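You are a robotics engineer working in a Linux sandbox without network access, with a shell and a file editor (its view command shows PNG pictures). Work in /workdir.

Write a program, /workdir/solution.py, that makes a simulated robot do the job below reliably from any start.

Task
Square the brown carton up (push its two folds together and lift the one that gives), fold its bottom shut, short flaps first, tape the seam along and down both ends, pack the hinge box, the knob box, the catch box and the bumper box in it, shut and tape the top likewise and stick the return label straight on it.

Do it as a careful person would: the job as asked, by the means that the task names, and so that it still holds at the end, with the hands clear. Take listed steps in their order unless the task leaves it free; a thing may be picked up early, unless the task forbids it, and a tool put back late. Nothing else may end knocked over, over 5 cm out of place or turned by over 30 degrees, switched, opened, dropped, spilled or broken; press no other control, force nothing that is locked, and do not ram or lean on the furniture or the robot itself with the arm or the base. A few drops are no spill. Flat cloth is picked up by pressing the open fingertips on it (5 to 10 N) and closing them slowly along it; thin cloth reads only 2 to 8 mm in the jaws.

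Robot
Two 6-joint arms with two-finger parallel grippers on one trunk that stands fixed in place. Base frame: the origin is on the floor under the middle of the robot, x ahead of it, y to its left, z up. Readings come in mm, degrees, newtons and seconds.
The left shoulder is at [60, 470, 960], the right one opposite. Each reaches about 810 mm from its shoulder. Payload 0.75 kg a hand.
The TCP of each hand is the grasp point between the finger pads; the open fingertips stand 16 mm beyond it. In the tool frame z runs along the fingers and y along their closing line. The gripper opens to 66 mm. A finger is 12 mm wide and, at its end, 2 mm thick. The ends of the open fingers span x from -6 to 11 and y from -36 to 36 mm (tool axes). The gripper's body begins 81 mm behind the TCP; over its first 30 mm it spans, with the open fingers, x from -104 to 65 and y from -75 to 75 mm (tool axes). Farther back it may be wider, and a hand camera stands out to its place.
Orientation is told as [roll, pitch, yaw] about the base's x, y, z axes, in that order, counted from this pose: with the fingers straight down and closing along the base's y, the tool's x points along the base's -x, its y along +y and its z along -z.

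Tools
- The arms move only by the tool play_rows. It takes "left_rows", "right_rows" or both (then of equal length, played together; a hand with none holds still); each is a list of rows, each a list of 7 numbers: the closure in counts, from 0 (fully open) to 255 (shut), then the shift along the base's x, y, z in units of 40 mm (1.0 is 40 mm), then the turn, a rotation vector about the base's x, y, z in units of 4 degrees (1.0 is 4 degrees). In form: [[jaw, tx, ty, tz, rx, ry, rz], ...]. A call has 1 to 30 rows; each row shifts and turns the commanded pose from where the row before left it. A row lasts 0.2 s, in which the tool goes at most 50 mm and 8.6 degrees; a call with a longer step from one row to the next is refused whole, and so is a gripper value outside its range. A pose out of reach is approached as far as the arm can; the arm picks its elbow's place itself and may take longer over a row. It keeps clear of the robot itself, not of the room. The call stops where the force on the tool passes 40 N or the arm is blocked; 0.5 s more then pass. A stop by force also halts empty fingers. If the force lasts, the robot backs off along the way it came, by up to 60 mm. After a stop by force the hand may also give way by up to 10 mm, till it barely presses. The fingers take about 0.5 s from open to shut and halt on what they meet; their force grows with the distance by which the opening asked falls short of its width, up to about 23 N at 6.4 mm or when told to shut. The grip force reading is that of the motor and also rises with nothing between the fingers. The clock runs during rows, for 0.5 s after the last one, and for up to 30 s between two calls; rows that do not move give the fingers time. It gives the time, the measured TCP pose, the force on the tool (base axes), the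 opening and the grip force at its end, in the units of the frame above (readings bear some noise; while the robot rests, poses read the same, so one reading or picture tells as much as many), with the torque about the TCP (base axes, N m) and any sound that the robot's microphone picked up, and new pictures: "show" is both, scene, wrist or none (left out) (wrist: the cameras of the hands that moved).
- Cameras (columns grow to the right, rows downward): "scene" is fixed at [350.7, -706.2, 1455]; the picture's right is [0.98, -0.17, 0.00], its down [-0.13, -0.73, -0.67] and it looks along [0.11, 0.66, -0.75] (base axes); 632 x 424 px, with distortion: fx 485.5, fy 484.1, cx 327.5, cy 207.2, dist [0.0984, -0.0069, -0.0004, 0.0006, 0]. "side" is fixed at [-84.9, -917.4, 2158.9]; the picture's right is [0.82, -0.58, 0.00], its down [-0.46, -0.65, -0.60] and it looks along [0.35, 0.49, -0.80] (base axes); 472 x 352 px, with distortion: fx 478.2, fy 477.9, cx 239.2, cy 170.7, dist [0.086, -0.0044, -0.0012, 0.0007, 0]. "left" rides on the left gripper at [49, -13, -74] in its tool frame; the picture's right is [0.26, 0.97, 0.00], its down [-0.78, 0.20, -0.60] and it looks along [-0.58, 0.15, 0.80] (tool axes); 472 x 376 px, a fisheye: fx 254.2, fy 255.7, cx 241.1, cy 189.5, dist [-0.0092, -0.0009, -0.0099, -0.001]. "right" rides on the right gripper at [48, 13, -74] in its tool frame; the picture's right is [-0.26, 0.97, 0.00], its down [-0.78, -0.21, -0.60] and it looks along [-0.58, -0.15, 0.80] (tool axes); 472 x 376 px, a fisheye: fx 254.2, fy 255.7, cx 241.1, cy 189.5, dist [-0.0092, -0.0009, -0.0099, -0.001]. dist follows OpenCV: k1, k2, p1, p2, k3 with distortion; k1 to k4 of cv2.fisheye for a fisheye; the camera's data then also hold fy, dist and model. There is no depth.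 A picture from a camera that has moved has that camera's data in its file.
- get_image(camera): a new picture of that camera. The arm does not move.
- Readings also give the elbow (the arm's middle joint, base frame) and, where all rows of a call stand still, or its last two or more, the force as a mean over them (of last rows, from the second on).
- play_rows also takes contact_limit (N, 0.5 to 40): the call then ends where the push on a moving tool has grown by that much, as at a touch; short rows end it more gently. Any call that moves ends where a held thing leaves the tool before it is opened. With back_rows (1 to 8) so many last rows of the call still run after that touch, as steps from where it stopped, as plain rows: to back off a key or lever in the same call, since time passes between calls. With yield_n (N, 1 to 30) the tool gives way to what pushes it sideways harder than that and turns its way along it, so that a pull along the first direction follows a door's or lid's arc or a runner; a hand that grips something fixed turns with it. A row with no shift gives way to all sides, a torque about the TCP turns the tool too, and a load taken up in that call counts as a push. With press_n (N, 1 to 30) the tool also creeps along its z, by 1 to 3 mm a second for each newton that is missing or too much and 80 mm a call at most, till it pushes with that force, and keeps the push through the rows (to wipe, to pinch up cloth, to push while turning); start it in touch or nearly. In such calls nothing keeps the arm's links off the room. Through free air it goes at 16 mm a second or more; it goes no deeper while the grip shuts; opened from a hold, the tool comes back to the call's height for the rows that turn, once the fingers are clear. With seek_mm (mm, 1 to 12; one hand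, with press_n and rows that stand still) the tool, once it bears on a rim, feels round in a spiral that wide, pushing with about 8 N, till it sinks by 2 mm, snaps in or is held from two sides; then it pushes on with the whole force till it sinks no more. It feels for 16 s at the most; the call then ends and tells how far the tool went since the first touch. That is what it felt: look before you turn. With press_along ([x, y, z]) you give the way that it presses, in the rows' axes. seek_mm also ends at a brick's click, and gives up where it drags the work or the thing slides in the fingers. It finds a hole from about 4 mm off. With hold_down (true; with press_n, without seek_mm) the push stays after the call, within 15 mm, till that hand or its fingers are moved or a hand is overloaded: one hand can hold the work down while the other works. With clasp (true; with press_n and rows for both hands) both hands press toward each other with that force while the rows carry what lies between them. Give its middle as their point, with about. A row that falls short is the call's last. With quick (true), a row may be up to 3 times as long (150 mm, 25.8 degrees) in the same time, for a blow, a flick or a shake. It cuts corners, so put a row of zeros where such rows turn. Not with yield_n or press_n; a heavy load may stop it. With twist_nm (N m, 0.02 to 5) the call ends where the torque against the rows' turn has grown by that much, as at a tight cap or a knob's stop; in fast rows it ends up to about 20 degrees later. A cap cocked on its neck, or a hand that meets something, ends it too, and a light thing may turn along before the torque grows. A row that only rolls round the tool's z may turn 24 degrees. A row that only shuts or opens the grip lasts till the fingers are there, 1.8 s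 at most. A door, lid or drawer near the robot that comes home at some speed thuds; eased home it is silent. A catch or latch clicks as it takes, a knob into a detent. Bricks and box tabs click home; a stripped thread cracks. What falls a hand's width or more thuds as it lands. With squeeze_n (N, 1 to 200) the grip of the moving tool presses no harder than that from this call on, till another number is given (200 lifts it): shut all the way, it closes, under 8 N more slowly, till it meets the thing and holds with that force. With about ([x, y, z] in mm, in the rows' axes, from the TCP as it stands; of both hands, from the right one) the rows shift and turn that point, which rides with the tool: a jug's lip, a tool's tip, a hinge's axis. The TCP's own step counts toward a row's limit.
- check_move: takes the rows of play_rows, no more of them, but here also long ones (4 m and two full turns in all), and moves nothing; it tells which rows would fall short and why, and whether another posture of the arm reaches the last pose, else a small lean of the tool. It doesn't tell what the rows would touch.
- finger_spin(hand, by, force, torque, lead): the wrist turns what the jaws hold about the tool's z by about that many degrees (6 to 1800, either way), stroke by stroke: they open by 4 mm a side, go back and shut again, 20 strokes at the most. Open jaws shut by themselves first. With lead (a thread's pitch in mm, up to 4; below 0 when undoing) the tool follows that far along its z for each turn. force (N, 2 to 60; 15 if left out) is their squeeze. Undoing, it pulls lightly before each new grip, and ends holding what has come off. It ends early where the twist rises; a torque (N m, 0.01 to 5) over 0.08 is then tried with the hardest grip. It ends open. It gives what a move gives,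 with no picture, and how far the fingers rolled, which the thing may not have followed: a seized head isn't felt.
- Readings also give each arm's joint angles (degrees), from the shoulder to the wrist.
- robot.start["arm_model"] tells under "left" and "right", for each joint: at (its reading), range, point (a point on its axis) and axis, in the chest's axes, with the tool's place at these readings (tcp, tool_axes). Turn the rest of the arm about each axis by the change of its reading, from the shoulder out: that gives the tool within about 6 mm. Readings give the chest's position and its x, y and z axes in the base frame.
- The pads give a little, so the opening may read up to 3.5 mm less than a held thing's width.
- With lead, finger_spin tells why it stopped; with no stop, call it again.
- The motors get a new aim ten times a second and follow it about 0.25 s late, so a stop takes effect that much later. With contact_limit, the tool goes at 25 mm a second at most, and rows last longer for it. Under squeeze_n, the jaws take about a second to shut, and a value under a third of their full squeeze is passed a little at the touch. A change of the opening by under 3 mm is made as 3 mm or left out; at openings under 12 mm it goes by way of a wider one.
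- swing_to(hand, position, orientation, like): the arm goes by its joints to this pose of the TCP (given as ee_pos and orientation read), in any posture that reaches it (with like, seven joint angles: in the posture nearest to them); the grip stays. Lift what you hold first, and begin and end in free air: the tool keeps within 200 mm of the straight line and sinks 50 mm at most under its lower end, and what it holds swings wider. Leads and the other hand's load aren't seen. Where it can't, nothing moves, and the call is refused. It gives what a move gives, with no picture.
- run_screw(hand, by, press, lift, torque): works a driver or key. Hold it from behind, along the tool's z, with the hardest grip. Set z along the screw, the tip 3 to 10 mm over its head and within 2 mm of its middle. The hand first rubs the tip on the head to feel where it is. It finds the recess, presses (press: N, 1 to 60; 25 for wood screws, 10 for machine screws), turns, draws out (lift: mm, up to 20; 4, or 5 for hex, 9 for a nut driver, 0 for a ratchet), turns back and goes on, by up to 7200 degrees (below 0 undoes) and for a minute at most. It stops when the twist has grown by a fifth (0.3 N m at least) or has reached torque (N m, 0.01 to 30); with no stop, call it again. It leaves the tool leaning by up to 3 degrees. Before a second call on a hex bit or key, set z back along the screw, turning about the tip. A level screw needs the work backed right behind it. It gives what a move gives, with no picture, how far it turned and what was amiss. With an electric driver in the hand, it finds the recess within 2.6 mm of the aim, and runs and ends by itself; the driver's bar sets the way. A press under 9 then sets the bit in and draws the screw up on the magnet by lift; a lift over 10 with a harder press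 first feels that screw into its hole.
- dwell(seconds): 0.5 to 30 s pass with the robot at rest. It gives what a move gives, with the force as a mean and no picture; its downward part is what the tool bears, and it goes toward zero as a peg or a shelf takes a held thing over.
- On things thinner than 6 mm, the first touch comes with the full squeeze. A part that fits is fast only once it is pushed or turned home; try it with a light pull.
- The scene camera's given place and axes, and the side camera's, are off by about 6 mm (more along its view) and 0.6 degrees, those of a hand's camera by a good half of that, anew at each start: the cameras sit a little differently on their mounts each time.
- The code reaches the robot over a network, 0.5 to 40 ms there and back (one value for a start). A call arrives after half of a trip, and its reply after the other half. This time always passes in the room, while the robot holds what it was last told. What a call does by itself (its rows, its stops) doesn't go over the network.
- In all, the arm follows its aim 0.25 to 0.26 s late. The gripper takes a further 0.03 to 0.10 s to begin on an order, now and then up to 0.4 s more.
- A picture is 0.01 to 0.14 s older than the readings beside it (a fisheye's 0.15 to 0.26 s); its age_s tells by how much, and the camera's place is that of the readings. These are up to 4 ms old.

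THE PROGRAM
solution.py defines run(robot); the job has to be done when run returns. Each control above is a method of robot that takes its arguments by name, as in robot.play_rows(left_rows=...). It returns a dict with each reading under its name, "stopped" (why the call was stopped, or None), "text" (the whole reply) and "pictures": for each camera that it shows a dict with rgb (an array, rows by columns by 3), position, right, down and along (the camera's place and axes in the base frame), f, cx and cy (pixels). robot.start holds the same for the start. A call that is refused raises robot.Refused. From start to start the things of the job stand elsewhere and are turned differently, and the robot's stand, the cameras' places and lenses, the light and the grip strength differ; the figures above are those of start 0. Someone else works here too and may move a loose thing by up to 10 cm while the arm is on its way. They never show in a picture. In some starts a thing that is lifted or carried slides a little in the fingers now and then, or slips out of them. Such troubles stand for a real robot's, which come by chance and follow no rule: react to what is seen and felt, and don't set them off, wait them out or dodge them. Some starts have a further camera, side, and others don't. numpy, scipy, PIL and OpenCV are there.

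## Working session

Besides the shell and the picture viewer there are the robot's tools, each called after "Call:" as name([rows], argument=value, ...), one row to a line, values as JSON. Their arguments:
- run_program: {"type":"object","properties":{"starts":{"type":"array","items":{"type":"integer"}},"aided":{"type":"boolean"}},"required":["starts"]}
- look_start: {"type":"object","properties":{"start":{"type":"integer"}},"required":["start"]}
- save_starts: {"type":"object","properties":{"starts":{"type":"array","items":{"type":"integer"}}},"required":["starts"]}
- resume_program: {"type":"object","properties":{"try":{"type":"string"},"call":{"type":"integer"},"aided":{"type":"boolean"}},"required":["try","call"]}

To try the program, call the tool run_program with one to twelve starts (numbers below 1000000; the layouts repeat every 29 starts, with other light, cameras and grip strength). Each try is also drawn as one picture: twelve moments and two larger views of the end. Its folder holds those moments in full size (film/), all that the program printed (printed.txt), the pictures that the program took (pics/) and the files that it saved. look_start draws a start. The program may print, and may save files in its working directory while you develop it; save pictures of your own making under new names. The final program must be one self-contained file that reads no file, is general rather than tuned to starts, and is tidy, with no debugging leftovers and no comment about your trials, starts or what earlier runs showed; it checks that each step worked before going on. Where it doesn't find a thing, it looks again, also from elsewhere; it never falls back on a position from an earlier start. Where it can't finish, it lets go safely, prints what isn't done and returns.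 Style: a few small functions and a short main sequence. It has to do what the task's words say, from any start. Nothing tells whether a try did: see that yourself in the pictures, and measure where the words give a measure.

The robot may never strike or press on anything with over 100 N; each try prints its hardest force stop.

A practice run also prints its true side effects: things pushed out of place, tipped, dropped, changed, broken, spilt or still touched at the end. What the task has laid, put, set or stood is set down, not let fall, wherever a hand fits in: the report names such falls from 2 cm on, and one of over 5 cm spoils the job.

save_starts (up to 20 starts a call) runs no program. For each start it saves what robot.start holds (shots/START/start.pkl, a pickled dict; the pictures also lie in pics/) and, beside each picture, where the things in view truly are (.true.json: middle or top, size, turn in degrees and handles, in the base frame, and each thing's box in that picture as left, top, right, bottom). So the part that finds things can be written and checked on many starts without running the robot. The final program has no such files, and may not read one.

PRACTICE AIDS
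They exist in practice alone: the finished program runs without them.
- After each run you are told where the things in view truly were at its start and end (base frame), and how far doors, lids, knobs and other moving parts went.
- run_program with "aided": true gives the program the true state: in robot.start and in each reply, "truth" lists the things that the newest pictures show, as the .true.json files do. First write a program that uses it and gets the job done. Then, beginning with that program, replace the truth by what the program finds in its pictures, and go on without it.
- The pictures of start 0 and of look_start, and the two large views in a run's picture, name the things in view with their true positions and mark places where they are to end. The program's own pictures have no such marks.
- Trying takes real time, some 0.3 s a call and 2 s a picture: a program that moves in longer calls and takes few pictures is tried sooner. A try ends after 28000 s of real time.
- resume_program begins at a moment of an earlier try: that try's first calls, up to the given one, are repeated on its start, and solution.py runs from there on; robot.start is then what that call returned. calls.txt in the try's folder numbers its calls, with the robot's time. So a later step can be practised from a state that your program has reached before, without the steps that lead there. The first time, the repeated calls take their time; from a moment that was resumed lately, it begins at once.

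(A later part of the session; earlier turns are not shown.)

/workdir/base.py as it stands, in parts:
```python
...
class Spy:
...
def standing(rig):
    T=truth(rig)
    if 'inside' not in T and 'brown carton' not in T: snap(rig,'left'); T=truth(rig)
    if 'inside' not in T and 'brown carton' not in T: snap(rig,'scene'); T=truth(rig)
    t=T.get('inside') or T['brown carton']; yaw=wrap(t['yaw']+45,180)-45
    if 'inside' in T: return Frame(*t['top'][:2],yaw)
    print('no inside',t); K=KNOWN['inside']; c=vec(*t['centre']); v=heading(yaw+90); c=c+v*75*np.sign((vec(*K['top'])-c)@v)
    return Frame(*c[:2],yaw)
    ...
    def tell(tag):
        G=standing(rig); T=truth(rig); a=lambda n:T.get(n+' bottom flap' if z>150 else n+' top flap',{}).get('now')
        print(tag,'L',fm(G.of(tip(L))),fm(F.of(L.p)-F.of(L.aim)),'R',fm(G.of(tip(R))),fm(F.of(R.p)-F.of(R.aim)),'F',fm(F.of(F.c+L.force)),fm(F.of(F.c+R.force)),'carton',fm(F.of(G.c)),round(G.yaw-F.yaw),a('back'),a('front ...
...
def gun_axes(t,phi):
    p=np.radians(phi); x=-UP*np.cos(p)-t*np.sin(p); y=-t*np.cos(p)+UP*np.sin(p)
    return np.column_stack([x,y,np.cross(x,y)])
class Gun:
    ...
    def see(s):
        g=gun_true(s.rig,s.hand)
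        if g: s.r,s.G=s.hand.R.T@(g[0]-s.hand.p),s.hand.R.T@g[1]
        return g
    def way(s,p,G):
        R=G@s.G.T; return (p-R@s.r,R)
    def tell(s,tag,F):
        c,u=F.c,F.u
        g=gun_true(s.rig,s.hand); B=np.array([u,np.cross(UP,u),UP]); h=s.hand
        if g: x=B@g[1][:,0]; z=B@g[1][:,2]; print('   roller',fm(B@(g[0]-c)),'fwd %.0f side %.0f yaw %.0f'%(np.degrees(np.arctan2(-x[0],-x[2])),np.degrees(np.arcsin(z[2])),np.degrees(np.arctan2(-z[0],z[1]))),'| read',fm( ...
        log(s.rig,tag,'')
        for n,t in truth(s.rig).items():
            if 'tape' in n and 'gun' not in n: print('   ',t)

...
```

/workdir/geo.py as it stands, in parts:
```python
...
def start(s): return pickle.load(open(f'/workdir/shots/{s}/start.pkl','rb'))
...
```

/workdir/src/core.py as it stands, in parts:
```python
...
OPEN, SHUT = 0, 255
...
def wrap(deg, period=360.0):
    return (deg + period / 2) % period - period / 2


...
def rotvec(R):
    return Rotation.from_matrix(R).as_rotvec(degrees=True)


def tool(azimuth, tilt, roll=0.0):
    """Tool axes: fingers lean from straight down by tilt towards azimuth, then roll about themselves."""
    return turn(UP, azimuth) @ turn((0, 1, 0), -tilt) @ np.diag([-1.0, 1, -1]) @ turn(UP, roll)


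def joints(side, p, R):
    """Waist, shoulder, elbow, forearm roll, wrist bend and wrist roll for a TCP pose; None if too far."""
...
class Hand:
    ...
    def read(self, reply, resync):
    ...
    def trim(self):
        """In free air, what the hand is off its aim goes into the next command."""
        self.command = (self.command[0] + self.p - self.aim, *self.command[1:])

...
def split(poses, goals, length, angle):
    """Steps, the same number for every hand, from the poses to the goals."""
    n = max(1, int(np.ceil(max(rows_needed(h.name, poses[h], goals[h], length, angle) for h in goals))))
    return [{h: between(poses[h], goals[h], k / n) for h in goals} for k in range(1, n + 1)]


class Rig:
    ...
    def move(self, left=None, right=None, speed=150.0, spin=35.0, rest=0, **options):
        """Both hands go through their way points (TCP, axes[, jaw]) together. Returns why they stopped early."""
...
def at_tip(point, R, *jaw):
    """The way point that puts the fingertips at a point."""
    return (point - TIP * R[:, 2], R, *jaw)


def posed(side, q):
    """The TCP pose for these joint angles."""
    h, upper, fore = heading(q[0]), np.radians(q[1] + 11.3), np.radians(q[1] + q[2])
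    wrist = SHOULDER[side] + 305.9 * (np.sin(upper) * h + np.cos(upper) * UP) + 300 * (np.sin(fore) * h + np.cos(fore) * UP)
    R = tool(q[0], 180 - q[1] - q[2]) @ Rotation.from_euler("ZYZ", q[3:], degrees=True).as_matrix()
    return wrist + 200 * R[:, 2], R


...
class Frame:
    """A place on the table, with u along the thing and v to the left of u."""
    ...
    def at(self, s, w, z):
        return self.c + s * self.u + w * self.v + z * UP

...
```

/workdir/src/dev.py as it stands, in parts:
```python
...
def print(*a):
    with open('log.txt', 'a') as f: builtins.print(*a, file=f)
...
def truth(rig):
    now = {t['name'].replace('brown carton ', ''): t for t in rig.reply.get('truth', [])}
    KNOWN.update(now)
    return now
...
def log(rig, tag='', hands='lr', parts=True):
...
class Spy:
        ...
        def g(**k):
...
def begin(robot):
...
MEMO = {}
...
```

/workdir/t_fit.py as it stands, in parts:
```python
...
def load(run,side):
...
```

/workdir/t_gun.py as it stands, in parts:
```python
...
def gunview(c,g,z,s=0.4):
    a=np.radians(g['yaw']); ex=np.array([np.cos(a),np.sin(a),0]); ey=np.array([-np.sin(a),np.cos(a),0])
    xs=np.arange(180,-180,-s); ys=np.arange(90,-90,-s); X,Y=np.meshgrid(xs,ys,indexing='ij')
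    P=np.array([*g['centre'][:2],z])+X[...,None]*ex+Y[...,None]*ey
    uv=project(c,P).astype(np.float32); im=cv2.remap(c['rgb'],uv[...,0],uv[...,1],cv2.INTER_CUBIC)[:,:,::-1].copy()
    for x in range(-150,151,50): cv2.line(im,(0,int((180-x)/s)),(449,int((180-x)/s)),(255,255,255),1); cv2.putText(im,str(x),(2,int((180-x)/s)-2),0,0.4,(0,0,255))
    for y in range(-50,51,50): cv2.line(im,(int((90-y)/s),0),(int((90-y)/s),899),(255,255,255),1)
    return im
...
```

```bash
cd /workdir && cat src/lib.py && cat exp/f1.py && cat exp/g11.py && cat mk.sh last.sh
```

```text
def pick(side,point,az,tilt):
    c=[(abs(q[5]),r) for r in (90,-90) for q in [joints(side,low_finger(point,tool(az,tilt,r))[0],tool(az,tilt,r))] if q is not None]
    return tool(az,tilt,min(c)[1])
def rise(rig,h,z):
    rig.shift(h,(z-h.aim[2])*UP,speed=40)
    for k in range(4):
        if abs(h.p[2]-z)<1: break
        rig.shift(h,np.clip(z-h.p[2],-4,4)*UP,speed=40)
def square(rig, lean):
    L,R=rig.left,rig.right
    c,u,v=flat_frame(truth(rig)); au=bearing(u); lf=c-185*u; W=-62
    P=lambda s,w,z: lf+s*u+w*v+z*UP
    S=lambda p: ((p-lf)@np.array([u,v,UP]).T).round(1).tolist()
    RL=tool(au+90,43,90); RL=turn(RL[:,1],lean)@RL
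    if RL[:,2]@u<0: RL=turn(RL[:,1],-2*lean)@RL
    RR=pick('right',P(385,W,0),au+180-20,40)
    print(joints('left',at_tip(P(125,-137,0),RL)[0],RL))
    rig.swing(R,*low_finger(P(386,W,120),RR)); rig.swing(L,*at_tip(P(125,-137,120),RL))
    rig.move(left=at_tip(P(125,-137,22),RL,SHUT),right=low_finger(P(386,W,15),RR)); L.trim(); R.trim()
    rig.move(left=at_tip(P(125,-137,15),RL),right=low_finger(P(386,W,8),RR))
    feel(rig,L,-UP,33,3); feel(rig,R,-UP,30,3); print(S(tip(L)),S(ltip(R)))
    z=R.p[2]; rise(rig,R,z+2); height=6.5
    z0=L.p[2]; rise(rig,L,z0+height)
    for k in range(3):
        rig.shift(L,(-113-(tip(L)-lf)@v)/(3-k)*v+0.7*(z0+height-L.p[2])*UP,speed=40); print('in',S(tip(L)),round(L.p[2]-z0,1))
    rig.shift(L,(-height-2)*UP,speed=30); print('pressed',S(tip(L)),round(L.p[2]-z0,1)); log(rig,'','l')
    c,u,v=flat_frame(truth(rig)); lf=c-185*u
    for k in range(3):
        rig.shift(R,(360-(ltip(R)-lf)@u)/(3-k)*u+0.7*(z+2-R.p[2])*UP,speed=40)
    arc=lambda a,r=142: low_finger(P(218+r*np.cos(np.radians(a)),W,2+r*np.sin(np.radians(a))),RR)
    rig.move(right=[arc(12),arc(25)],speed=50); log(rig,'25')
    if truth(rig).get('left wall',{}).get('now',20)<8: return False
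    rig.move(right=[arc(a) for a in range(30,136,7)],speed=100); log(rig,'135')
    rig.note(rig.robot.dwell(seconds=12)); log(rig,'held')
    rig.move(right=[low_finger(P(200,W,165),RR),low_finger(P(300,W,175),RR)]); log(rig,'off')
    rig.go(L,[(L.aim+15*UP-10*v,L.aim_R),(L.aim-25*v+110*UP,L.aim_R)]); log(rig,'free')
    return True

def body(rig):
    """middle of the walls; u (to the right); w (from bottom to top)"""
    T=truth(rig); K=KNOWN
    if 'left wall' in T and 'right wall' in T:
        a,b=vec(*T['left wall']['centre']),vec(*T['right wall']['centre']); return (a+b)/2,unit(b-a)
    t=T['inside']; u=heading(t['yaw'])
    return vec(*t['top']), u*-np.sign(u[1])

def stand_path(A,B,beta,th0,du,end=76):
    def at(F,w,z,th,back=0,jaw=SHUT):
        H=turn(-F.u,th); R=axes(H@heading(F.yaw+90+beta),H@UP)
        if R[:,0]@F.u<0: R=R@turn(UP,180)
        return (F.at(du,w,z)-back*R[:,2],R,jaw)
    mix=lambda k: Frame(*(A.c+k*(B.c-A.c))[:2],A.yaw+k*(B.yaw-A.yaw))
    return [at(A,-112,160,th0,55,OPEN),at(A,-112,160,th0,0,OPEN),at(A,-110,180,th0),at(A,-98,210,th0+5),at(A,-75,250,th0+18),at(mix(.15),-45,295,60),
            at(mix(.55),-20,305,68),at(B,-8,305,end),at(B,-8,279,end),at(B,28,262,end),at(B,66,236,end)]
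def stand_plan(A,B):
    return max((min(ease('right',stand_path(A,B,b,t,5)),15)-0.2*abs(t-25)-0.1*abs(b-10),b,t) for b in (-20,-10,0,10,20) for t in (20,30,40))
def stand_up(rig,A,B):
    R=rig.right; s,b,t=stand_plan(A,B); way=stand_path(A,B,b,t,5); print('stand',s,b,t)
    rig.move(right=flight(R,way[0],TABLE+175),speed=200,spin=42); R.trim()
    rig.move(right=way[1],speed=80); log(rig,'at flap','r')
    rig.move(right=way[2],speed=40,rest=2); log(rig,'pinched','r')
    rig.move(right=way[3:8],speed=110); log(rig,'hanging','r')
    rig.move(right=way[8:],speed=70); log(rig,'down','r')
    rig.grip(R,128); rig.shift(R,-55*R.aim_R[:,2]); log(rig,'off','r')
def upright(rig):
    T=truth(rig); K=KNOWN
    for a,b,s in (('left wall','right wall',0),('left top flap','right top flap',0)):
        if a in T and b in T:
            a,b=vec(*T[a]['centre']),vec(*T[b]['centre']); c=(a+b)/2; u=b-a; u[2]=0; return vec(*c[:2],TABLE),unit(u)*-np.sign(u[1])
    t=T['inside']; u=heading(t['yaw'])
    return vec(*t['top'][:2],TABLE), u*-np.sign(u[1])
def on_flap(hinge,inward,a,r,off=5):
    a=np.radians(a); return hinge+r*(UP*np.cos(a)+inward*np.sin(a))+off*(UP*np.sin(a)-inward*np.cos(a))
def high_finger(point,R,*jaw):
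    return low_finger(point,R,-33.0,*jaw)
def standing(rig):
    T=truth(rig)
    if 'inside' not in T and 'brown carton' not in T: snap(rig,'left'); T=truth(rig)
    if 'inside' not in T and 'brown carton' not in T: snap(rig,'scene'); T=truth(rig)
    t=T.get('inside') or T['brown carton']; yaw=wrap(t['yaw']+45,180)-45
    if 'inside' in T: return Frame(*t['top'][:2],yaw)
    print('no inside',t); K=KNOWN['inside']; c=vec(*t['centre']); v=heading(yaw+90); c=c+v*75*np.sign((vec(*K['top'])-c)@v)
    return Frame(*c[:2],yaw)
def jaw_for(width): return int(round(255*(1-width/66)))
def short_flaps(rig,F,z,hold=10,tilt=20):
    L,R=rig.left,rig.right; sg={L:-1,R:1}
    Rs={h:pick(h.name,F.at(sg[h]*110,0,z),F.yaw+90+90*sg[h],tilt) for h in (L,R)}
    W=lambda h,d,up,w=66: low_finger(F.at(sg[h]*(109-d),0,z+up),Rs[h],-w/2,jaw_for(w))
    both=lambda ws: dict(left=[W(L,*w) for w in ws],right=[W(R,*w) for w in ws])
    rig.move(left=flight(L,W(L,-35,55),TABLE+z+100),right=flight(R,W(R,-35,55),TABLE+z+100),speed=200,spin=42); L.trim(); R.trim()
    rig.move(**both([(-3,55),(16,52),(37,41),(48,20),(49,3),(45,-15),(40,-35,62)]),speed=70); log(rig,'over')
    rig.move(**both([(35,-45,50),(28,-48,37),(21,-48,24)]),speed=40,squeeze_n=6,rest=3); log(rig,'pinched')
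    rig.note(rig.robot.dwell(seconds=hold)); log(rig,'held')
    rig.move(**both([(38,-35),(42,-15),(42,5),(22,38),(-35,60)]),speed=100,squeeze_n=200); log(rig,'off')
def long_flaps(rig,F,z,hold=7):
    L,R=rig.left,rig.right; sg={L:1,R:-1}
    Rs={L:tool(F.yaw-45,45),R:tool(F.yaw+90,42)}
    W=lambda h,d,up: at_tip(F.at(0,sg[h]*(76-d),z+up),Rs[h],SHUT)
    both=lambda l,r: dict(left=[W(L,*w) for w in l],right=[W(R,*w) for w in r])
    def tell(tag):
        G=standing(rig); T=truth(rig); a=lambda n:T.get(n+' bottom flap' if z>150 else n+' top flap',{}).get('now')
        print(tag,'L',fm(G.of(tip(L))),fm(F.of(L.p)-F.of(L.aim)),'R',fm(G.of(tip(R))),fm(F.of(R.p)-F.of(R.aim)),'F',fm(F.of(F.c+L.force)),fm(F.of(F.c+R.force)),'carton',fm(F.of(G.c)),round(G.yaw-F.yaw),a('back'),a('front'),T.get('brown carton',{}).get('tilt'))
    rig.move(left=flight(L,W(L,-30,95),TABLE+z+95),right=flight(R,W(R,-30,95),TABLE+z+95),speed=200,spin=42)
    rig.move(**both([(-25,-3)],[(-20,62)]),speed=100); L.trim(); R.trim()
    rig.move(**both([(-4,-3),(22,-3),(14,-3)],[(-4,62),(16,61),(42,54)]),speed=50); tell('near')
    rig.move(**both([(-22,-3),(-22,62),(-10,62),(-4,62)],[(10,62),(-20,50),(-20,-3),(-4,-3)]),speed=100); tell('swap')
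    for d in (45,55,65,75):
        rig.move(**both([(d,58)],[(-4,-3)]),speed=50); tell(d)
        if F.of(tip(L))[1]<76-28: break
    rig.move(**both([(40,56),(40,56),(40,56),(52,48),(52,25),(48,-4)],[(-20,-3),(-20,62),(15,62),(44,48),(48,25),(48,-4)]),speed=80); tell('shut')
    rig.note(rig.robot.dwell(seconds=hold)); tell('held')
    rig.move(**both([(45,35),(15,85)],[(45,35),(15,85)]),speed=100); tell('off')
def hold_flaps(rig,F,z,at=-15,tilt=45):
    L=rig.left; W=lambda az,h: at_tip(F.at(at,0,z+h),tool(F.yaw-az,tilt),OPEN)
    print([joints('left',*W(*w)[:2]) for w in ((35,70),(60,0))])
    rig.move(left=W(35,70),rest=2); L.trim()
    rig.move(left=[W(35,30),W(58,0),W(58,-8)],speed=60); log(rig,'holding')
def take_gun(rig,at=-95):
    R=rig.right; g=MEMO['gun']; a=g[3]; ex,ey=heading(a),heading(a+90)
    h=vec(*g[:3])+at*ex-17*ey; RR=tool(a,8)
    rig.move(right=flight(R,(h+70*UP,RR,OPEN),TABLE+200),speed=200,spin=42); R.trim()
    rig.move(right=(h+2*UP,RR),speed=80); rig.grip(R,SHUT); log(rig,'gun','r')
    rig.move(right=[(h+120*UP+30*ex,RR),(h+300*UP,RR)],speed=120)
    RR=tool(45,45)
    rig.move(right=(vec(400,-420,1150),RR),spin=30)
    rig.move(right=(R.aim,RR),squeeze_n=6,rest=12); rig.move(right=(R.aim,RR),squeeze_n=200,rest=5)
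def gun_axes(t,phi):
    p=np.radians(phi); x=-UP*np.cos(p)-t*np.sin(p); y=-t*np.cos(p)+UP*np.sin(p)
    return np.column_stack([x,y,np.cross(x,y)])
class Gun:
    def __init__(s,rig,hand): s.rig,s.hand=rig,hand; s.see()
    def see(s):
        g=gun_true(s.rig,s.hand)
        if g: s.r,s.G=s.hand.R.T@(g[0]-s.hand.p),s.hand.R.T@g[1]
        return g
    def way(s,p,G):
        R=G@s.G.T; return (p-R@s.r,R)
    def tell(s,tag,F):
        c,u=F.c,F.u
        g=gun_true(s.rig,s.hand); B=np.array([u,np.cross(UP,u),UP]); h=s.hand
        if g: x=B@g[1][:,0]; z=B@g[1][:,2]; print('   roller',fm(B@(g[0]-c)),'fwd %.0f side %.0f yaw %.0f'%(np.degrees(np.arctan2(-x[0],-x[2])),np.degrees(np.arcsin(z[2])),np.degrees(np.arctan2(-z[0],z[1]))),'| read',fm(B@(h.p+h.R@s.r-c)),'aim',fm(B@(h.aim+h.aim_R@s.r-c)),'F',fm(B@h.force))
        log(s.rig,tag,'')
        for n,t in truth(s.rig).items():
            if 'tape' in n and 'gun' not in n: print('   ',t)

def tape(rig,F,Z):
    L,R=rig.left,rig.right; MEMO['gy']=-np.sign(R.R[:,1]@F.u); snap(rig,'left'); gun=Gun(rig,R); gun.tell('hang',F)
    P=lambda s,z,phi,w=0: gun.way(F.at(s,w,Z+z),gun_axes(F.u,phi))
    rig.move(right=[P(-60,30,0,-190),P(-165,20,0,-150),P(-165,-20,0)],speed=150,show='scene'); R.trim(); gun.see() or (snap(rig,'left'),gun.see()); gun.tell('hover',F)
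    rig.move(right=[P(-140,-58,0),P(-106,-58,0)],speed=60,show='scene'); gun.tell('wall',F)
    rig.move(right=[P(-106,-5,0)],speed=50,show='scene'); gun.tell('up',F)
    rig.move(right=[P(-106,10,2),P(-92,5,4),P(-70,2,6)],speed=40,show='scene'); gun.tell('top',F)
    A=lambda az,w,z,jaw: at_tip(F.at(-15,w,Z+z),tool(F.yaw-az,45),jaw)
    rig.move(left=[A(58,0,15,OPEN),A(58,55,20,SHUT),A(58,55,-10,SHUT)],speed=70); log(rig,'aside','l')
    rig.move(right=[P(10,2,14),P(95,2,28)],speed=60,show='scene'); gun.tell('along',F)
    rig.move(right=[P(108,1,38),P(112,-6,45),P(102,-20,48)],speed=40,spin=20,show='scene'); gun.tell('corner',F)
    rig.move(right=[P(100,-60,48)],speed=40,show='scene'); gun.tell('down',F)
    rig.move(right=[P(104,-64,30)],speed=40,spin=20,show='scene'); gun.tell('cut',F)
    rig.move(right=[P(160,-50,25),P(170,20,10,-60),P(170,30,0,-200)],speed=120,show='scene'); gun.tell('off',F)
    rig.move(left=at_tip(F.at(-150,60,Z+90),tool(F.yaw-25,40),OPEN),show='both')
def run(robot):
    rig=begin(robot); L,R=rig.left,rig.right
    snap(rig,'scene'); c,u=body(rig); W=Frame(410,-100,-45)
    rig.move(left=flight(L,(vec(300,170,1080),tool(-45,30)),TABLE+200),speed=200,spin=42)
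    stand_up(rig,Frame(*c[:2],bearing(u)),W); F=standing(rig)
    short_flaps(rig,F,173.3); F=standing(rig)
    long_flaps(rig,F,177.3); F=standing(rig)
    MEMO['gun']=[601,-462,769,37]
    rig.move(left=at_tip(F.at(-90,60,280),tool(F.yaw-35,45),OPEN),right=(R.aim-60*F.v+60*UP,R.aim_R))
    take_gun(rig); hold_flaps(rig,F,179); F=standing(rig); tape(rig,F,179)
def run(robot):
    rig=begin(robot); L,R=rig.left,rig.right
    snap(rig,'scene'); F=standing(rig); F=Frame(*F.at(3.5,0,0)[:2],F.yaw); Z=179
    P=lambda s,z,phi,w=0: gun.way(F.at(s,w,Z+z),gun_axes(F.u,phi))
    def go(*ws,speed=40,**k):
        rig.move(right=[P(*w) for w in ws],speed=speed,spin=25,**k); gun.tell('go %s'%(ws[-1],),F); print('    T',rig.reply['right_ft_torque'],R.width,rig.reply['right_joint angles']); return 'rip' in str(rig.reply.get('heard'))
    gun=Gun(rig,R)
    for k in (0.2,0.4,0.6,0.8,1): go((170+30*k,-50+80*k,90-40*k))
    go((200,60,20),(20,40,15),speed=100); gun.see(); R.trim()
    go((20,-8,15),(30,-8,15)); s=30
    for gap in (20,32):
        go((s,30,15),(s+gap,30,15),(s+gap,-8,15),(s+gap+6,-8,15)); s+=gap+6; snap(rig,'left')
    go((s+20,40,15),(s+150,60,10,-60),speed=80,show='scene')
#!/bin/bash
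# mk.sh exp/X.py [try call]
cd /workdir; cat src/core.py src/dev.py src/lib.py "$1" > solution.py
if [ -n "$2" ]; then python3 - "$2" "$3" >> solution.py <<'P'
import sys,json,glob
f=glob.glob(f'runs/{sys.argv[1]}*/**/states.jsonl',recursive=True)[0]
S=[s for s in map(json.loads,open(f)) if s['call']==int(sys.argv[2])]
print('RESUME =',repr(S[-1]))
P
fi
python3 -m py_compile solution.py
#!/bin/bash
# last.sh [n]: show the n last runs
cd /workdir; i=0; for D in $(ls -d runs/* | tail -${1:-1}); do i=$((i+1)); echo "== $D $(date +%T)"; F=$(find $D -name log.txt); [ -n "$F" ] && cat $F; tail -c 1500 $D/printed.txt; ls $D/pics | grep png | grep -v ^000 | sed 's/.png//' | tr '\n' ' '; echo; ln -sfn /workdir/$D/pics /workdir/P;  ln -sfn /workdir/$D/pics /workdir/P$i; done
```

```bash
cd /workdir && ls; ls runs | tr '\n' ' '; ls runs/040_start6 runs/040_start6/pics | head -60; python3 - <<'P'
import json
for t in json.load(open('shots/6/pics/000_scene.true.json')) if isinstance(json.load(open('shots/6/pics/000_scene.true.json')),list) else json.load(open('shots/6/pics/000_scene.true.json')).values(): print(str(t)[:400])
P
```

```text
P
P1
P2
P3
P4
__pycache__
base.py
exp
geo.py
last.sh
mk.sh
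mont.py
pics
runs
shots
solution.py
src
start0
t_a.py
t_cl.py
t_cl2.py
t_fit.py
t_gun.py
t_id.py
t_id2.py
t_js.py
t_k.py
t_kin.py
t_lag.py
t_lay.py
t_shape.py
t_st.py
t_tape.py
t_tape2.py
t_truth.py
t_view.py
v
003_start0 004_start15 005_start15 006_start15 006_start22 007_start15 007_start22 007_start6 008_start15 008_start22 009_start14 009_start15 009_start22 010_start14 010_start15 010_start22 010_start27 011_start15 011_start27 012_start15 012_start27 013_start23 013_start27 013_start6 014_start14 014_start27 014_start6 015_start14 015_start15 015_start27 016_start14 016_start27 017_start14 017_start15 017_start27 018_start14 018_start27 019_start14 019_start27 020_start14 021_start14 022_start14 023_start20 023_start6 024_start6 025_start6 026_start6 027_start6 028_start6 029_start6 030_start6 031_start6 032_start6 033_start6 034_start6 035_start6 036_start6 037_start6 038_start6 039_start6 040_start6 041_start6 042_start6 043_start6 044_start6 045_start6 046_start6 047_start6 048_start6 049_start6 050_start6 runs/040_start6:
calls.txt
film
film.png
log.txt
pics
printed.txt
solution.py
states.jsonl
truth.jsonl

runs/040_start6/pics:
097_left.json
097_left.png
098_scene.json
098_scene.png
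099_scene.json
099_scene.png
104_scene.json
104_scene.png
0.0
[{'name': 'brown carton', 'centre': [493.0, -78.0, 742.0], 'size': [220.0, 101.0, 4.0], 'yaw': -79.0, 'tilt': 0, 'foot_top_z': [740.0, 743.0]}, {'name': 'hinge box', 'centre': [391.0, 192.0, 755.0], 'size': [92.0, 50.0, 30.0], 'yaw': 93.0, 'tilt': 0, 'foot_top_z': [740.0, 770.0], 'box': [218, 169, 260, 210]}, {'name': 'brown carton inside', 'top': [450.0, -86.0, 818.0], 'size': [208.0, 138.0], 'ya
```

```bash
cd /workdir && ls -t v | head -30; ls runs/024_start6/pics runs/027_start6/pics runs/031_start6/pics runs/047_start6/pics| tr '\n' ' '; cat t_gun.py | head -40; cat geo.py
```

```text
a.png
b.png
m.png
c.png
runs/024_start6/pics: 056_scene.json 056_scene.png  runs/027_start6/pics: 059_scene.json 059_scene.png  runs/031_start6/pics: 061_scene.json 061_scene.png 081_left.json 081_left.png 083_left.json 083_left.png 085_left.json 085_left.png 090_left.json 090_left.png 091_scene.json 091_scene.png  runs/047_start6/pics: 100_scene.json 100_scene.png 101_left.json 101_left.png 110_scene.json 110_scene.png 126_scene.json 126_scene.png 127_left.json 127_left.png 127_scene.json 127_scene.png from geo import *
def gunview(c,g,z,s=0.4):
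    a=np.radians(g['yaw']); ex=np.array([np.cos(a),np.sin(a),0]); ey=np.array([-np.sin(a),np.cos(a),0])
    xs=np.arange(180,-180,-s); ys=np.arange(90,-90,-s); X,Y=np.meshgrid(xs,ys,indexing='ij')
    P=np.array([*g['centre'][:2],z])+X[...,None]*ex+Y[...,None]*ey
    uv=project(c,P).astype(np.float32); im=cv2.remap(c['rgb'],uv[...,0],uv[...,1],cv2.INTER_CUBIC)[:,:,::-1].copy()
    for x in range(-150,151,50): cv2.line(im,(0,int((180-x)/s)),(449,int((180-x)/s)),(255,255,255),1); cv2.putText(im,str(x),(2,int((180-x)/s)-2),0,0.4,(0,0,255))
    for y in range(-50,51,50): cv2.line(im,(int((90-y)/s),0),(int((90-y)/s),899),(255,255,255),1)
    return im
g0={'centre':[578,-456,769],'yaw':29}; g22={'centre':[495,-366,769],'yaw':13}
ims=[gunview(start(0)['pictures']['scene'],g0,794),gunview(start(22)['pictures']['scene'],g22,794),gunview(start(22)['pictures']['side'],g22,794),gunview(start(22)['pictures']['side'],g22,742)]
cv2.imwrite('v/a.png',np.hstack(ims))
ims=[cv2.imread('P2/015_left.png')[::-1,::-1][150:330,200:380],cv2.imread('P2/019_scene.png')[80:260,330:510],cv2.imread('P2/022_scene.png')[100:280,330:510],cv2.imread('runs/003_start0/pics/004_right.png')[::-1,::-1][196:376,292:472]]
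cv2.imwrite('v/b.png',cv2.resize(np.hstack(ims),None,fx=2.5,fy=2.5,interpolation=cv2.INTER_CUBIC))
import numpy as np, cv2, pickle, json, glob
from scipy.spatial.transform import Rotation as Rot
def project(c,P):
    P=np.asarray(P,float); d=P-np.asarray(c['position'])
    X=d@np.asarray(c['right']);Y=d@np.asarray(c['down']);Z=d@np.asarray(c['along'])
    k=c['dist']
    if c['model']=='fisheye':
        r=np.hypot(X,Y)+1e-9; t=np.arctan2(r,Z); t2=t*t
        s=t*(1+t2*(k[0]+t2*(k[1]+t2*(k[2]+t2*k[3]))))/r
        x,y=X*s,Y*s; bad=t>1.25
    else:
        x,y=X/Z,Y/Z; r2=x*x+y*y; g=1+r2*(k[0]+r2*(k[1]+r2*k[4])); bad=(Z<=0)|(r2>1.5)
        x,y=x*g+2*k[2]*x*y+k[3]*(r2+2*x*x),y*g+k[2]*(r2+2*y*y)+2*k[3]*x*y
    uv=np.stack([c['f']*x+c['cx'],c['fy']*y+c['cy']],-1); uv[bad]=-1e4
    return uv
def topview(c,z=740,x=(150,950),y=(-850,550),s=2.):
    xs=np.arange(x[1],x[0],-s);ys=np.arange(y[1],y[0],-s)
    X,Y=np.meshgrid(xs,ys,indexing='ij')
    uv=project(c,np.stack([X,Y,X*0+z],-1)).astype(np.float32)
    return cv2.remap(c['rgb'],uv[...,0],uv[...,1],cv2.INTER_LINEAR)
def start(s): return pickle.load(open(f'/workdir/shots/{s}/start.pkl','rb'))
def truth(s):
    th={}
    for f in glob.glob(f'/workdir/shots/{s}/pics/*.true.json'):
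        for t in json.load(open(f))['things']: th[t['name']]=t
    return th
def loadpic(f):
    c=json.load(open(f[:-4]+'.json')); c['rgb']=cv2.imread(f)[:,:,::-1].copy(); return c
```

```bash
cd /workdir && cat > /tmp/t.py <<'P'
import sys; sys.path.insert(0,'/workdir')
exec(open('/workdir/t_gun.py').read().split("g0=")[0])
ims=[]
for s in (22,14,8):
    T=truth(s); g=T['blue tape gun']; ims.append(gunview(start(s)['pictures']['scene'],g,794,0.4))
a=np.hstack(ims); a=cv2.resize(a,None,fx=0.6,fy=0.6)
b=np.hstack([cv2.imread('runs/031_start6/pics/083_left.png')[::-1,::-1],cv2.imread('runs/047_start6/pics/101_left.png')[::-1,::-1]])
b=cv2.resize(b,(a.shape[1],int(b.shape[0]*a.shape[1]/b.shape[1])))
cv2.imwrite('v/a.png',np.vstack([a,b]))
P
python3 /tmp/t.py
```

```text
Traceback (most recent call last):
  File "/tmp/t.py", line 5, in <module>
    T=truth(s); g=T['blue tape gun']; ims.append(gunview(start(s)['pictures']['scene'],g,794,0.4))
                  ~^^^^^^^^^^^^^^^^^
KeyError: 'blue tape gun'
```

View /workdir/v/a.png

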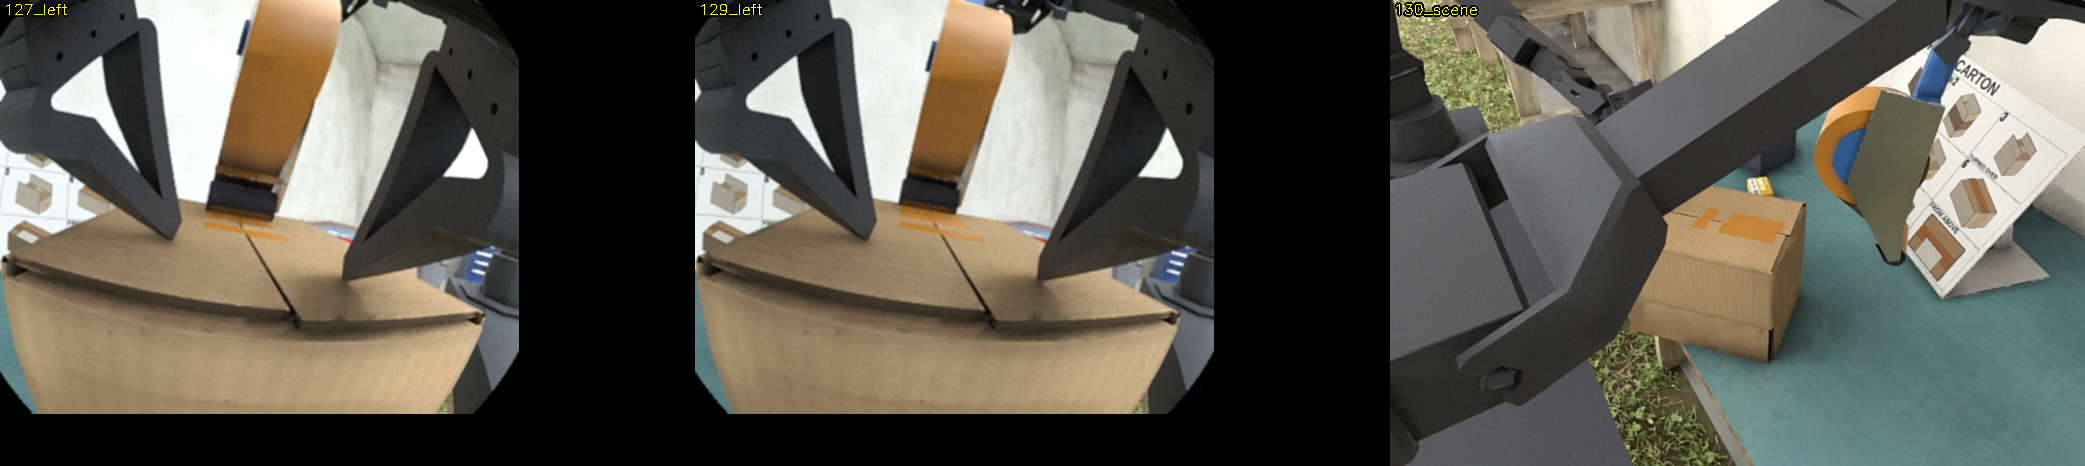

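```bash
cd /workdir && cat > /tmp/t.py <<'P'
import sys; sys.path.insert(0,'/workdir')
exec(open('/workdir/t_gun.py').read().split("g0=")[0])
ims=[]
for s in (22,0,6):
    T=truth(s); g=[t for n,t in T.items() if 'gun' in n]
    if g: print(g[0]); ims.append(gunview(start(s)['pictures']['scene'],g[0],794,0.4))
a=np.hstack(ims); a=cv2.resize(a,None,fx=0.6,fy=0.6)
cv2.imwrite('v/a.png',a)
P
python3 /tmp/t.py
```

```text
Traceback (most recent call last):
  File "/tmp/t.py", line 7, in <module>
    a=np.hstack(ims); a=cv2.resize(a,None,fx=0.6,fy=0.6)
ValueError: need at least one array to concatenate
```

View /workdir/v/a.png

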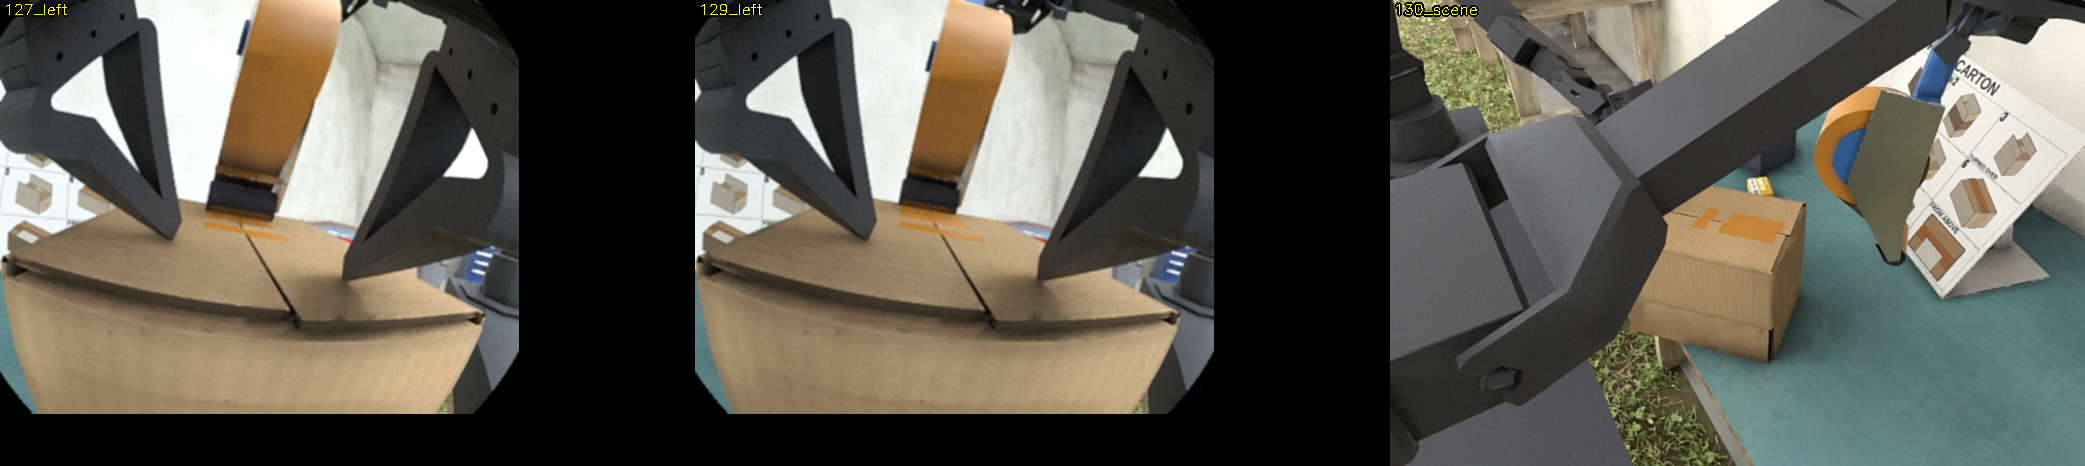

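```bash
cd /workdir && cat src/core.py src/dev.py src/lib.py > base.py && cat > t_kp.py <<'P'
from base import *
import json,glob,builtins
pr=builtins.print
np.set_printoptions(precision=2)
def jac(side,q):
    p,R=posed(side,q); J=[]
    for i in range(6):
        d=q.copy(); d[i]+=0.01; p2,R2=posed(side,d)
        J.append(np.r_[(p2-p)/1000/np.radians(0.01),rotvec(R2@R.T)/0.01])
    return np.array(J)
D={'left':[],'right':[]}
for run in sorted(glob.glob('runs/04*')+glob.glob('runs/05*')):
    try: S={s['call']:s for s in map(json.loads,open(run+'/states.jsonl'))}; T=[json.loads(l) for l in open(run+'/truth.jsonl')]
    except: continue
    for t in T:
        if t['fn']!='play_rows' or t['stopped'] or t['call'] not in S: continue
        for side in D:
            if side+'_rows' not in t['kw']: continue
            s=S[t['call']][side]; qc=joints(side,np.array(s[2]),np.array(s[3]))
            R=Rotation.from_euler('xyz',t[side+'_orientation'],degrees=True).as_matrix()@tool(0,0)
            q=joints(side,np.array(t[side+'_ee_pos']),R)
            if q is None or qc is None or q[4]<20: continue
            tau=jac(side,q)@np.r_[t[side+'_contact_force'],t[side+'_ft_torque']]
            D[side].append(np.r_[wrap(q-qc),tau])
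for side in D:
    A=np.array(D[side]); pr(side,len(A))
    for i in range(6):
        x,y=A[:,i],A[:,6+i]; ok=np.abs(x)<25
        for it in range(3):
            k=np.polyfit(x[ok],y[ok],1); r=y-np.polyval(k,x); ok=np.abs(r)<2.5*np.std(r[ok])
        pr(i,'Nm/deg %.3f  Nm/rad %.1f off %.2f res %.2f range %.1f..%.1f'%(k[0],k[0]*57.3,k[1],np.std(r[ok]),x.min(),x.max()))
P
python3 t_kp.py; cat runs/047_start6/log.txt | cut -c1-150 | sed 's/lbf.*carton/ c/' | head -50
```

```text
left 23
0 Nm/deg 1.258  Nm/rad 72.1 off 0.37 res 0.51 range -0.4..3.8
1 Nm/deg 3.219  Nm/rad 184.5 off -5.79 res 2.15 range -1.9..2.9
2 Nm/deg 3.289  Nm/rad 188.5 off -0.66 res 2.24 range -1.6..1.0
3 Nm/deg 1.424  Nm/rad 81.6 off -0.66 res 0.41 range -1.3..1.2
4 Nm/deg -0.393  Nm/rad -22.5 off -0.50 res 1.01 range -0.6..1.0
5 Nm/deg 0.108  Nm/rad 6.2 off 0.02 res 0.04 range -2.0..0.2
right 158
0 Nm/deg 1.600  Nm/rad 91.7 off -0.03 res 1.13 range -3.2..2.2
1 Nm/deg 0.886  Nm/rad 50.8 off 0.53 res 0.96 range -1.8..3.5
2 Nm/deg 0.633  Nm/rad 36.3 off 0.59 res 1.25 range -2.4..4.0
3 Nm/deg 0.700  Nm/rad 40.1 off 0.06 res 0.49 range -2.3..2.3
4 Nm/deg 0.144  Nm/rad 8.3 off -0.50 res 1.57 range -2.2..2.6
5 Nm/deg 0.174  Nm/rad 10.0 off -0.14 res 0.22 range -3.3..6.3
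   roller -136,-32,137 fwd -3 side -7 yaw -2 | read -136,-32,137 aim -139,-28,147 F 4,-5,-6
[hang] #75 Kbf=88 fbf=89  c:328,-136,866 y-49 t90 inside:386,-86,911 y-49
[hold] #76 l: tip 377,-82,920 e 3,-8,36 F 2,-1,22 w66 | Kbf=90 fbf=90  c:328,-136,866 y-49 t90 inside:386,-86,911 y-49
   roller -154,-6,120 fwd -25 side -1 yaw -1 | read -157,-4,126 aim -150,0,139 F 10,-6,-7
[near] #77 Kbf=90 fbf=90  c:328,-136,866 y-49 t90 inside:386,-86,911 y-49
   roller -122,-9,111 fwd -10 side -1 yaw 1 | read -79,-10,134 aim -40,0,159 F -12,6,-2
[go -40 -20] #78 Kbf=90 fbf=90  c:328,-136,866 y-49 t90 inside:386,-86,911 y-49
    T [0.83, 0.77, 0.0]
  #79 heard rip
   roller -122,-5,127 fwd -8 side -0 yaw 1 | read -77,-7,150 aim -35,0,179 F -7,3,-7
[go -35 0] #79 Kbf=90 fbf=90  c:328,-136,866 y-49 t90 inside:386,-86,911 y-49
    T [1.0, 0.7, 0.19]
  #80 heard rip
   roller -121,-4,143 fwd -9 side 0 yaw 1 | read -76,-7,164 aim -35,0,191 F -3,-0,-7
[go -35 12] #80 Kbf=90 fbf=90  c:328,-136,866 y-49 t90 inside:386,-86,911 y-49
    T [0.95, 0.72, 0.17]
   roller -123,-4,156 fwd -8 side 0 yaw 1 | read -75,-6,180 aim -35,0,203 F 1,-4,-7
[go -35 24] #81 Kbf=90 fbf=90  c:328,-136,866 y-49 t90 inside:386,-86,911 y-49
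    T [0.91, 0.63, 0.1]
   roller -168,-6,142 fwd -18 side -2 yaw -1 | read -162,0,153 aim -160,0,164 F 8,-7,-9
[off] #82 Kbf=90 fbf=90  c:328,-136,866 y-49 t90 inside:386,-86,911 y-49
  #83 STOP stopped in row 4 (right hand): the force on the tool passed its limit at 40 N (the readings are from after the
  #83 heard snap
   roller -158,-45,92 fwd -20 side -6 yaw -2 | read -158,-45,92 aim -158,-45,92 F 4,-2,-6
[hover] #83 Kbf=88 fbf=89  c:328,-136,866 y-49 t90 inside:386,-86,911 y-49
  #84 STOP stopped in row 27 (right hand): the arm was blocked
   roller -142,-72,22 fwd 24 side -7 yaw 13 | read -134,-59,1 aim -134,-59,1 F -1,-3,-4
[near] #84 Kbf=83 fbf=85  c:381,-173,866 y-38 t90 inside:428,-113,911 y-38
   roller 170,-27,173 fwd 95 side 3 yaw 6 | read 141,9,148 aim 135,0,159 F -7,-4,-2
[go 135 -20] #87 Kbf=76 fbf=53  c:576,-140,869 y24 t90 inside:543,-71,914 y24
    T [-0.57, -0.34, -0.03]
   roller 154,-27,176 fwd 97 side 3 yaw 7 | read 123,7,149 aim 120,0,159 F 7,5,-9
[go 120 -20] #88 Kbf=76 fbf=53  c:575,-140,869 y24 t90 inside:543,-71,914 y24
    T [-0.42, -0.34, 0.17]
   roller 145,-27,176 fwd 97 side 3 yaw 7 | read 113,8,149 aim 110,0,159 F 8,5,-9
[go 110 -20] #89 Kbf=76 fbf=53  c:575,-140,869 y24 t90 inside:543,-71,914 y24
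    T [-0.4, -0.33, 0.14]
   roller 134,-27,177 fwd 97 side 3 yaw 7 | read 103,6,150 aim 100,0,159 F 7,5,-9
[go 100 -20] #90 Kbf=76 fbf=53  c:575,-140,869 y24 t90 inside:543,-71,914 y24
    T [-0.44, -0.34, 0.18]
   roller 124,-26,177 fwd 97 side 3 yaw 7 | read 92,6,151 aim 90,0,159 F 7,5,-9
[go 90 -20] #91 Kbf=76 fbf=53  c:575,-140,869 y24 t90 inside:543,-71,914 y24
    T [-0.39, -0.35, 0.16]
   roller 114,-26,177 fwd 97 side 3 yaw 7 | read 82,7,152 aim 80,-0,159 F 6,4,-9
[go 80 -20] #92 Kbf=76 fbf=53  c:575,-140,869 y24 t90 inside:542,-71,914 y24
    T [-0.34, -0.32, 0.18]
   roller 116,-24,177 fwd 97 side 3 yaw 6 | read 83,9,152 aim 80,-0,149 F -5,-4,-0
[go 80 -30] #93 Kbf=76 fbf=53  c:575,-140,869 y24 t90 inside:542,-71,914 y24
    T [-0.27, -0.07, 0.08]
   roller 117,-25,178 fwd 99 side 3 yaw 7 | read 84,9,150 aim 80,-0,139 F -4,-4,1
```

```bash
cd /workdir && cat exp/g10.py; cat runs/049_start6/log.txt | cut -c1-150 | sed 's/lbf.*carton/ c/' | grep -v '^\[go' | head -50; cat t_tape.py | head -30
```

```text
def run(robot):
    rig=begin(robot); L,R=rig.left,rig.right
    F=standing(rig); F=Frame(*F.at(3.5,0,0)[:2],F.yaw); Z=179
    P=lambda s,z,phi,w=0: gun.way(F.at(s,w,Z+z),gun_axes(F.u,phi))
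    A=lambda s,w,z,jaw,az=20: at_tip(F.at(s,w,Z+z),tool(F.yaw-az,45),jaw)
    def go(*ws,speed=40,**k):
        rig.move(right=[P(*w) for w in ws],speed=speed,spin=25,**k); gun.tell('go %s'%(ws[-1],),F); print('    T',rig.reply['right_ft_torque'],R.width); return 'rip' in str(rig.reply.get('heard'))
    rig.move(left=A(-75,0,70,OPEN),rest=2); L.trim(); rig.move(left=[A(-75,0,0,OPEN),A(-75,0,-25,OPEN)],speed=60,show='wrist'); log(rig,'hold','l')
    F=standing(rig); F=Frame(*F.at(3.5,0,0)[:2],F.yaw)
    MEMO['gy']=-np.sign(R.R[:,1]@F.u); gun=Gun(rig,R)
    go((60,60,30,-150),(0,50,40),speed=120,show='scene'); gun.see(); go((-10,30,40)); R.trim()
    go((-10,0,40),(10,0,40)); go((10,22,40),(30,22,40),(30,0,40),(35,0,40)); snap(rig,'left')
    go((35,22,40),(70,22,40),(70,0,40),(80,0,40)); snap(rig,'left')
    go((100,0,55),(112,0,70)); go((112,20,80),(140,20,95)); go((140,-15,95))
    for s in (112,102,92,82):
        if go((s,-15,95)): break
    go((s,-50,95)); snap(rig,'left'); go((170,-50,90)); go((200,30,50),(290,60,10,-60),speed=80,show='scene')
    snap(rig,'left')
[hold] #72 l: tip 341,-39,920 e 5,-7,26 F 1,-2,17 w66 | Kbf=90 fbf=90  c:327,-136,866 y-47 t90 inside:383,-84,911 y-47
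   roller 13,-17,213 fwd 37 side -4 yaw 1 | read 10,-1,212 aim 0,0,229 F -2,-5,-6
    T [-0.48, -0.22, 0.11] 21.7
   roller -2,-1,192 fwd 39 side -1 yaw 1 | read -2,-3,190 aim -10,0,209 F 4,7,-2
    T [-0.49, -0.22, 0.09] 21.7
  #75 heard rip
   roller 9,2,190 fwd 40 side 0 yaw -0 | read 9,-2,187 aim 10,0,179 F -4,-4,-4
    T [-0.05, -0.15, -0.12] 21.7
   roller 32,2,190 fwd 40 side 0 yaw -0 | read 33,-3,187 aim 35,0,179 F -4,-4,-3
    T [-0.09, -0.02, -0.01] 21.7
   roller 80,2,190 fwd 40 side 0 yaw -0 | read 81,-3,186 aim 80,0,179 F -4,-4,-5
    T [-0.07, -0.11, -0.12] 21.7
  #80 heard snap
   roller 120,0,182 fwd 67 side 1 yaw 0 | read 115,-4,173 aim 112,0,179 F -5,-5,-3
    T [-0.61, -0.27, -0.05] 21.7
   roller 143,-0,201 fwd 91 side 2 yaw -0 | read 136,0,191 aim 140,0,199 F -7,-5,-2
    T [-0.58, -0.32, -0.1] 21.7
   roller 144,3,171 fwd 92 side 2 yaw -1 | read 137,0,160 aim 140,0,164 F -6,-3,-1
    T [-0.5, -0.3, 0.03] 21.7
   roller 123,2,168 fwd 93 side 2 yaw -2 | read 114,-3,158 aim 112,0,164 F 10,5,-9
    T [-0.47, -0.29, 0.14] 21.7
  #84 heard rip
   roller 120,3,171 fwd 93 side 2 yaw -2 | read 110,-2,159 aim 102,0,164 F 12,5,-8
    T [-0.41, -0.24, 0.22] 21.7
   roller 122,5,141 fwd 92 side 2 yaw -2 | read 112,-1,129 aim 102,0,129 F -3,-4,0
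    T [-0.44, -0.23, 0.02] 21.7
   roller 175,2,134 fwd 87 side 3 yaw -1 | read 168,1,125 aim 170,0,129 F -9,-6,-1
    T [-0.44, -0.39, -0.14] 21.7
  #88 STOP stopped in row 5 (right hand): the force on the tool passed its limit at 40 N (the readings are from after the
from base import *
import builtins; print=builtins.print
def branch(q,flip):
    return vec(*q[:3],wrap(q[3]+180),-q[4],wrap(q[5]+180)) if flip else q
LO,HI=vec(-175,-104,2,-175,-105,-175),vec(175,70,178,175,126,175)
def track(side,path):
    qs=[joints(side,*w[:2]) for w in path]
    if any(q is None for q in qs): return -99,None
    best=(-99,None)
    for f in (0,1):
        Q=np.array([branch(q,f) for q in qs]); Q=np.degrees(np.unwrap(np.radians(Q),axis=0))
        s=min((Q-LO)[:,1:].min(),(HI-Q)[:,1:].min(),np.abs(Q[:,4]).min()-8)
        best=max(best,(s,Q),key=lambda a:a[0])
    return best
def stroke(c,psi,Z,al,gx,roll):
    t=heading(psi+180); out=[]
    for s,z,phi in ((-150,-50,0),(-122,-60,0),(-122,0,0),(-110,12,5),(-50,12,10),(30,12,20),(110,12,35),(122,0,45),(122,-60,48),(122,-65,33),(150,-40,30)):
        G=gun_axes(t,phi); r=vec(*c,TABLE+Z+z)+s*t
        p=r+G@(vec(gx,-17.5,0)-ROLLER); a=np.radians(al)
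        zz=-G[:,2]*np.cos(a)+G[:,0]*np.sin(a); R=axes(zz,G[:,1]*roll); out.append((p,R))
    return out
if __name__=='__main__':
  for al in (10,30,45):
   for roll in (1,-1):
    w=stroke((410,-100),-35,178,al,-45,roll); print('alpha',al,'roll',roll,'fisheye up' if w[0][1][2,0]>0 else 'fisheye down')
    for psi in (0,-20,-35,-50,-65):
        print('  psi',psi,[[int(track('right',stroke((x,y),psi,Z,al,-45,roll))[0]) for Z in (178,108)] for x in (390,430) for y in (-50,-110,-170)])
  s,Q=track('right',stroke((410,-100),-35,178,30,-45,1)); print(Q); print(np.array([w[0] for w in stroke((410,-100),-35,178,30,-45,1)]))
  s,Q=track('right',stroke((410,-100),-35,108,30,-45,-1)); print(Q)
```

```bash
cd /workdir && cat > exp/h1.py <<'P'
def run(robot):
    rig=begin(robot); L,R=rig.left,rig.right
    F=standing(rig); F=Frame(*F.at(3.5,0,0)[:2],F.yaw); Z=179
    P=lambda s,z,phi,w=0: gun.way(F.at(s,w,Z+z),gun_axes(F.u,phi))
    A=lambda s,w,z,jaw,az=20,t=45: at_tip(F.at(s,w,Z+z),tool(F.yaw-az,t),jaw)
    def go(*ws,speed=40,**k):
        rig.move(right=[P(*w) for w in ws],speed=speed,spin=25,**k); gun.tell('go %s'%(ws[-1],),F); print('    T',rig.reply['right_ft_torque'],R.width); return 'rip' in str(rig.reply.get('heard'))
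    RR=tool(45,28)
    rig.move(right=(R.aim,RR),left=A(-75,0,70,OPEN),squeeze_n=6,rest=12); L.trim(); rig.move(right=(R.aim,RR),squeeze_n=200,rest=5)
    rig.move(left=[A(-75,0,0,OPEN),A(-75,0,-25,OPEN)],speed=60,squeeze_n=200,show='wrist'); log(rig,'hold','l')
    F=standing(rig); F=Frame(*F.at(3.5,0,0)[:2],F.yaw)
    MEMO['gy']=-np.sign(R.R[:,1]@F.u); gun=Gun(rig,R); print('axis in tool',gun.G[:,0]*100)
    go((70,60,15,-150),(20,40,15),speed=120,show='scene'); gun.see(); R.trim()
    go((20,-8,15),(50,-8,15))
    go((60,40,15),(60,70,10,-60),(40,60,0,-130),speed=80)
    rig.move(left=[A(-75,0,25,OPEN),A(-15,55,25,SHUT,58,55)],speed=80); L.trim()
    rig.move(left=A(-15,55,-35,SHUT,58,55),speed=50,show='wrist'); log(rig,'back flap','l')
    F=standing(rig); F=Frame(*F.at(3.5,0,0)[:2],F.yaw)
    go((-100,45,0,-130),(-160,45,0,-60),(-165,-30,0),speed=100,show='scene'); gun.see(); R.trim()
    for s in (-120,-90,-70,-50,-30,-10): go((s,-35,0))
    go((-165,-30,0))
P
./mk.sh exp/h1.py 040 70
```

```text
(no output)
```

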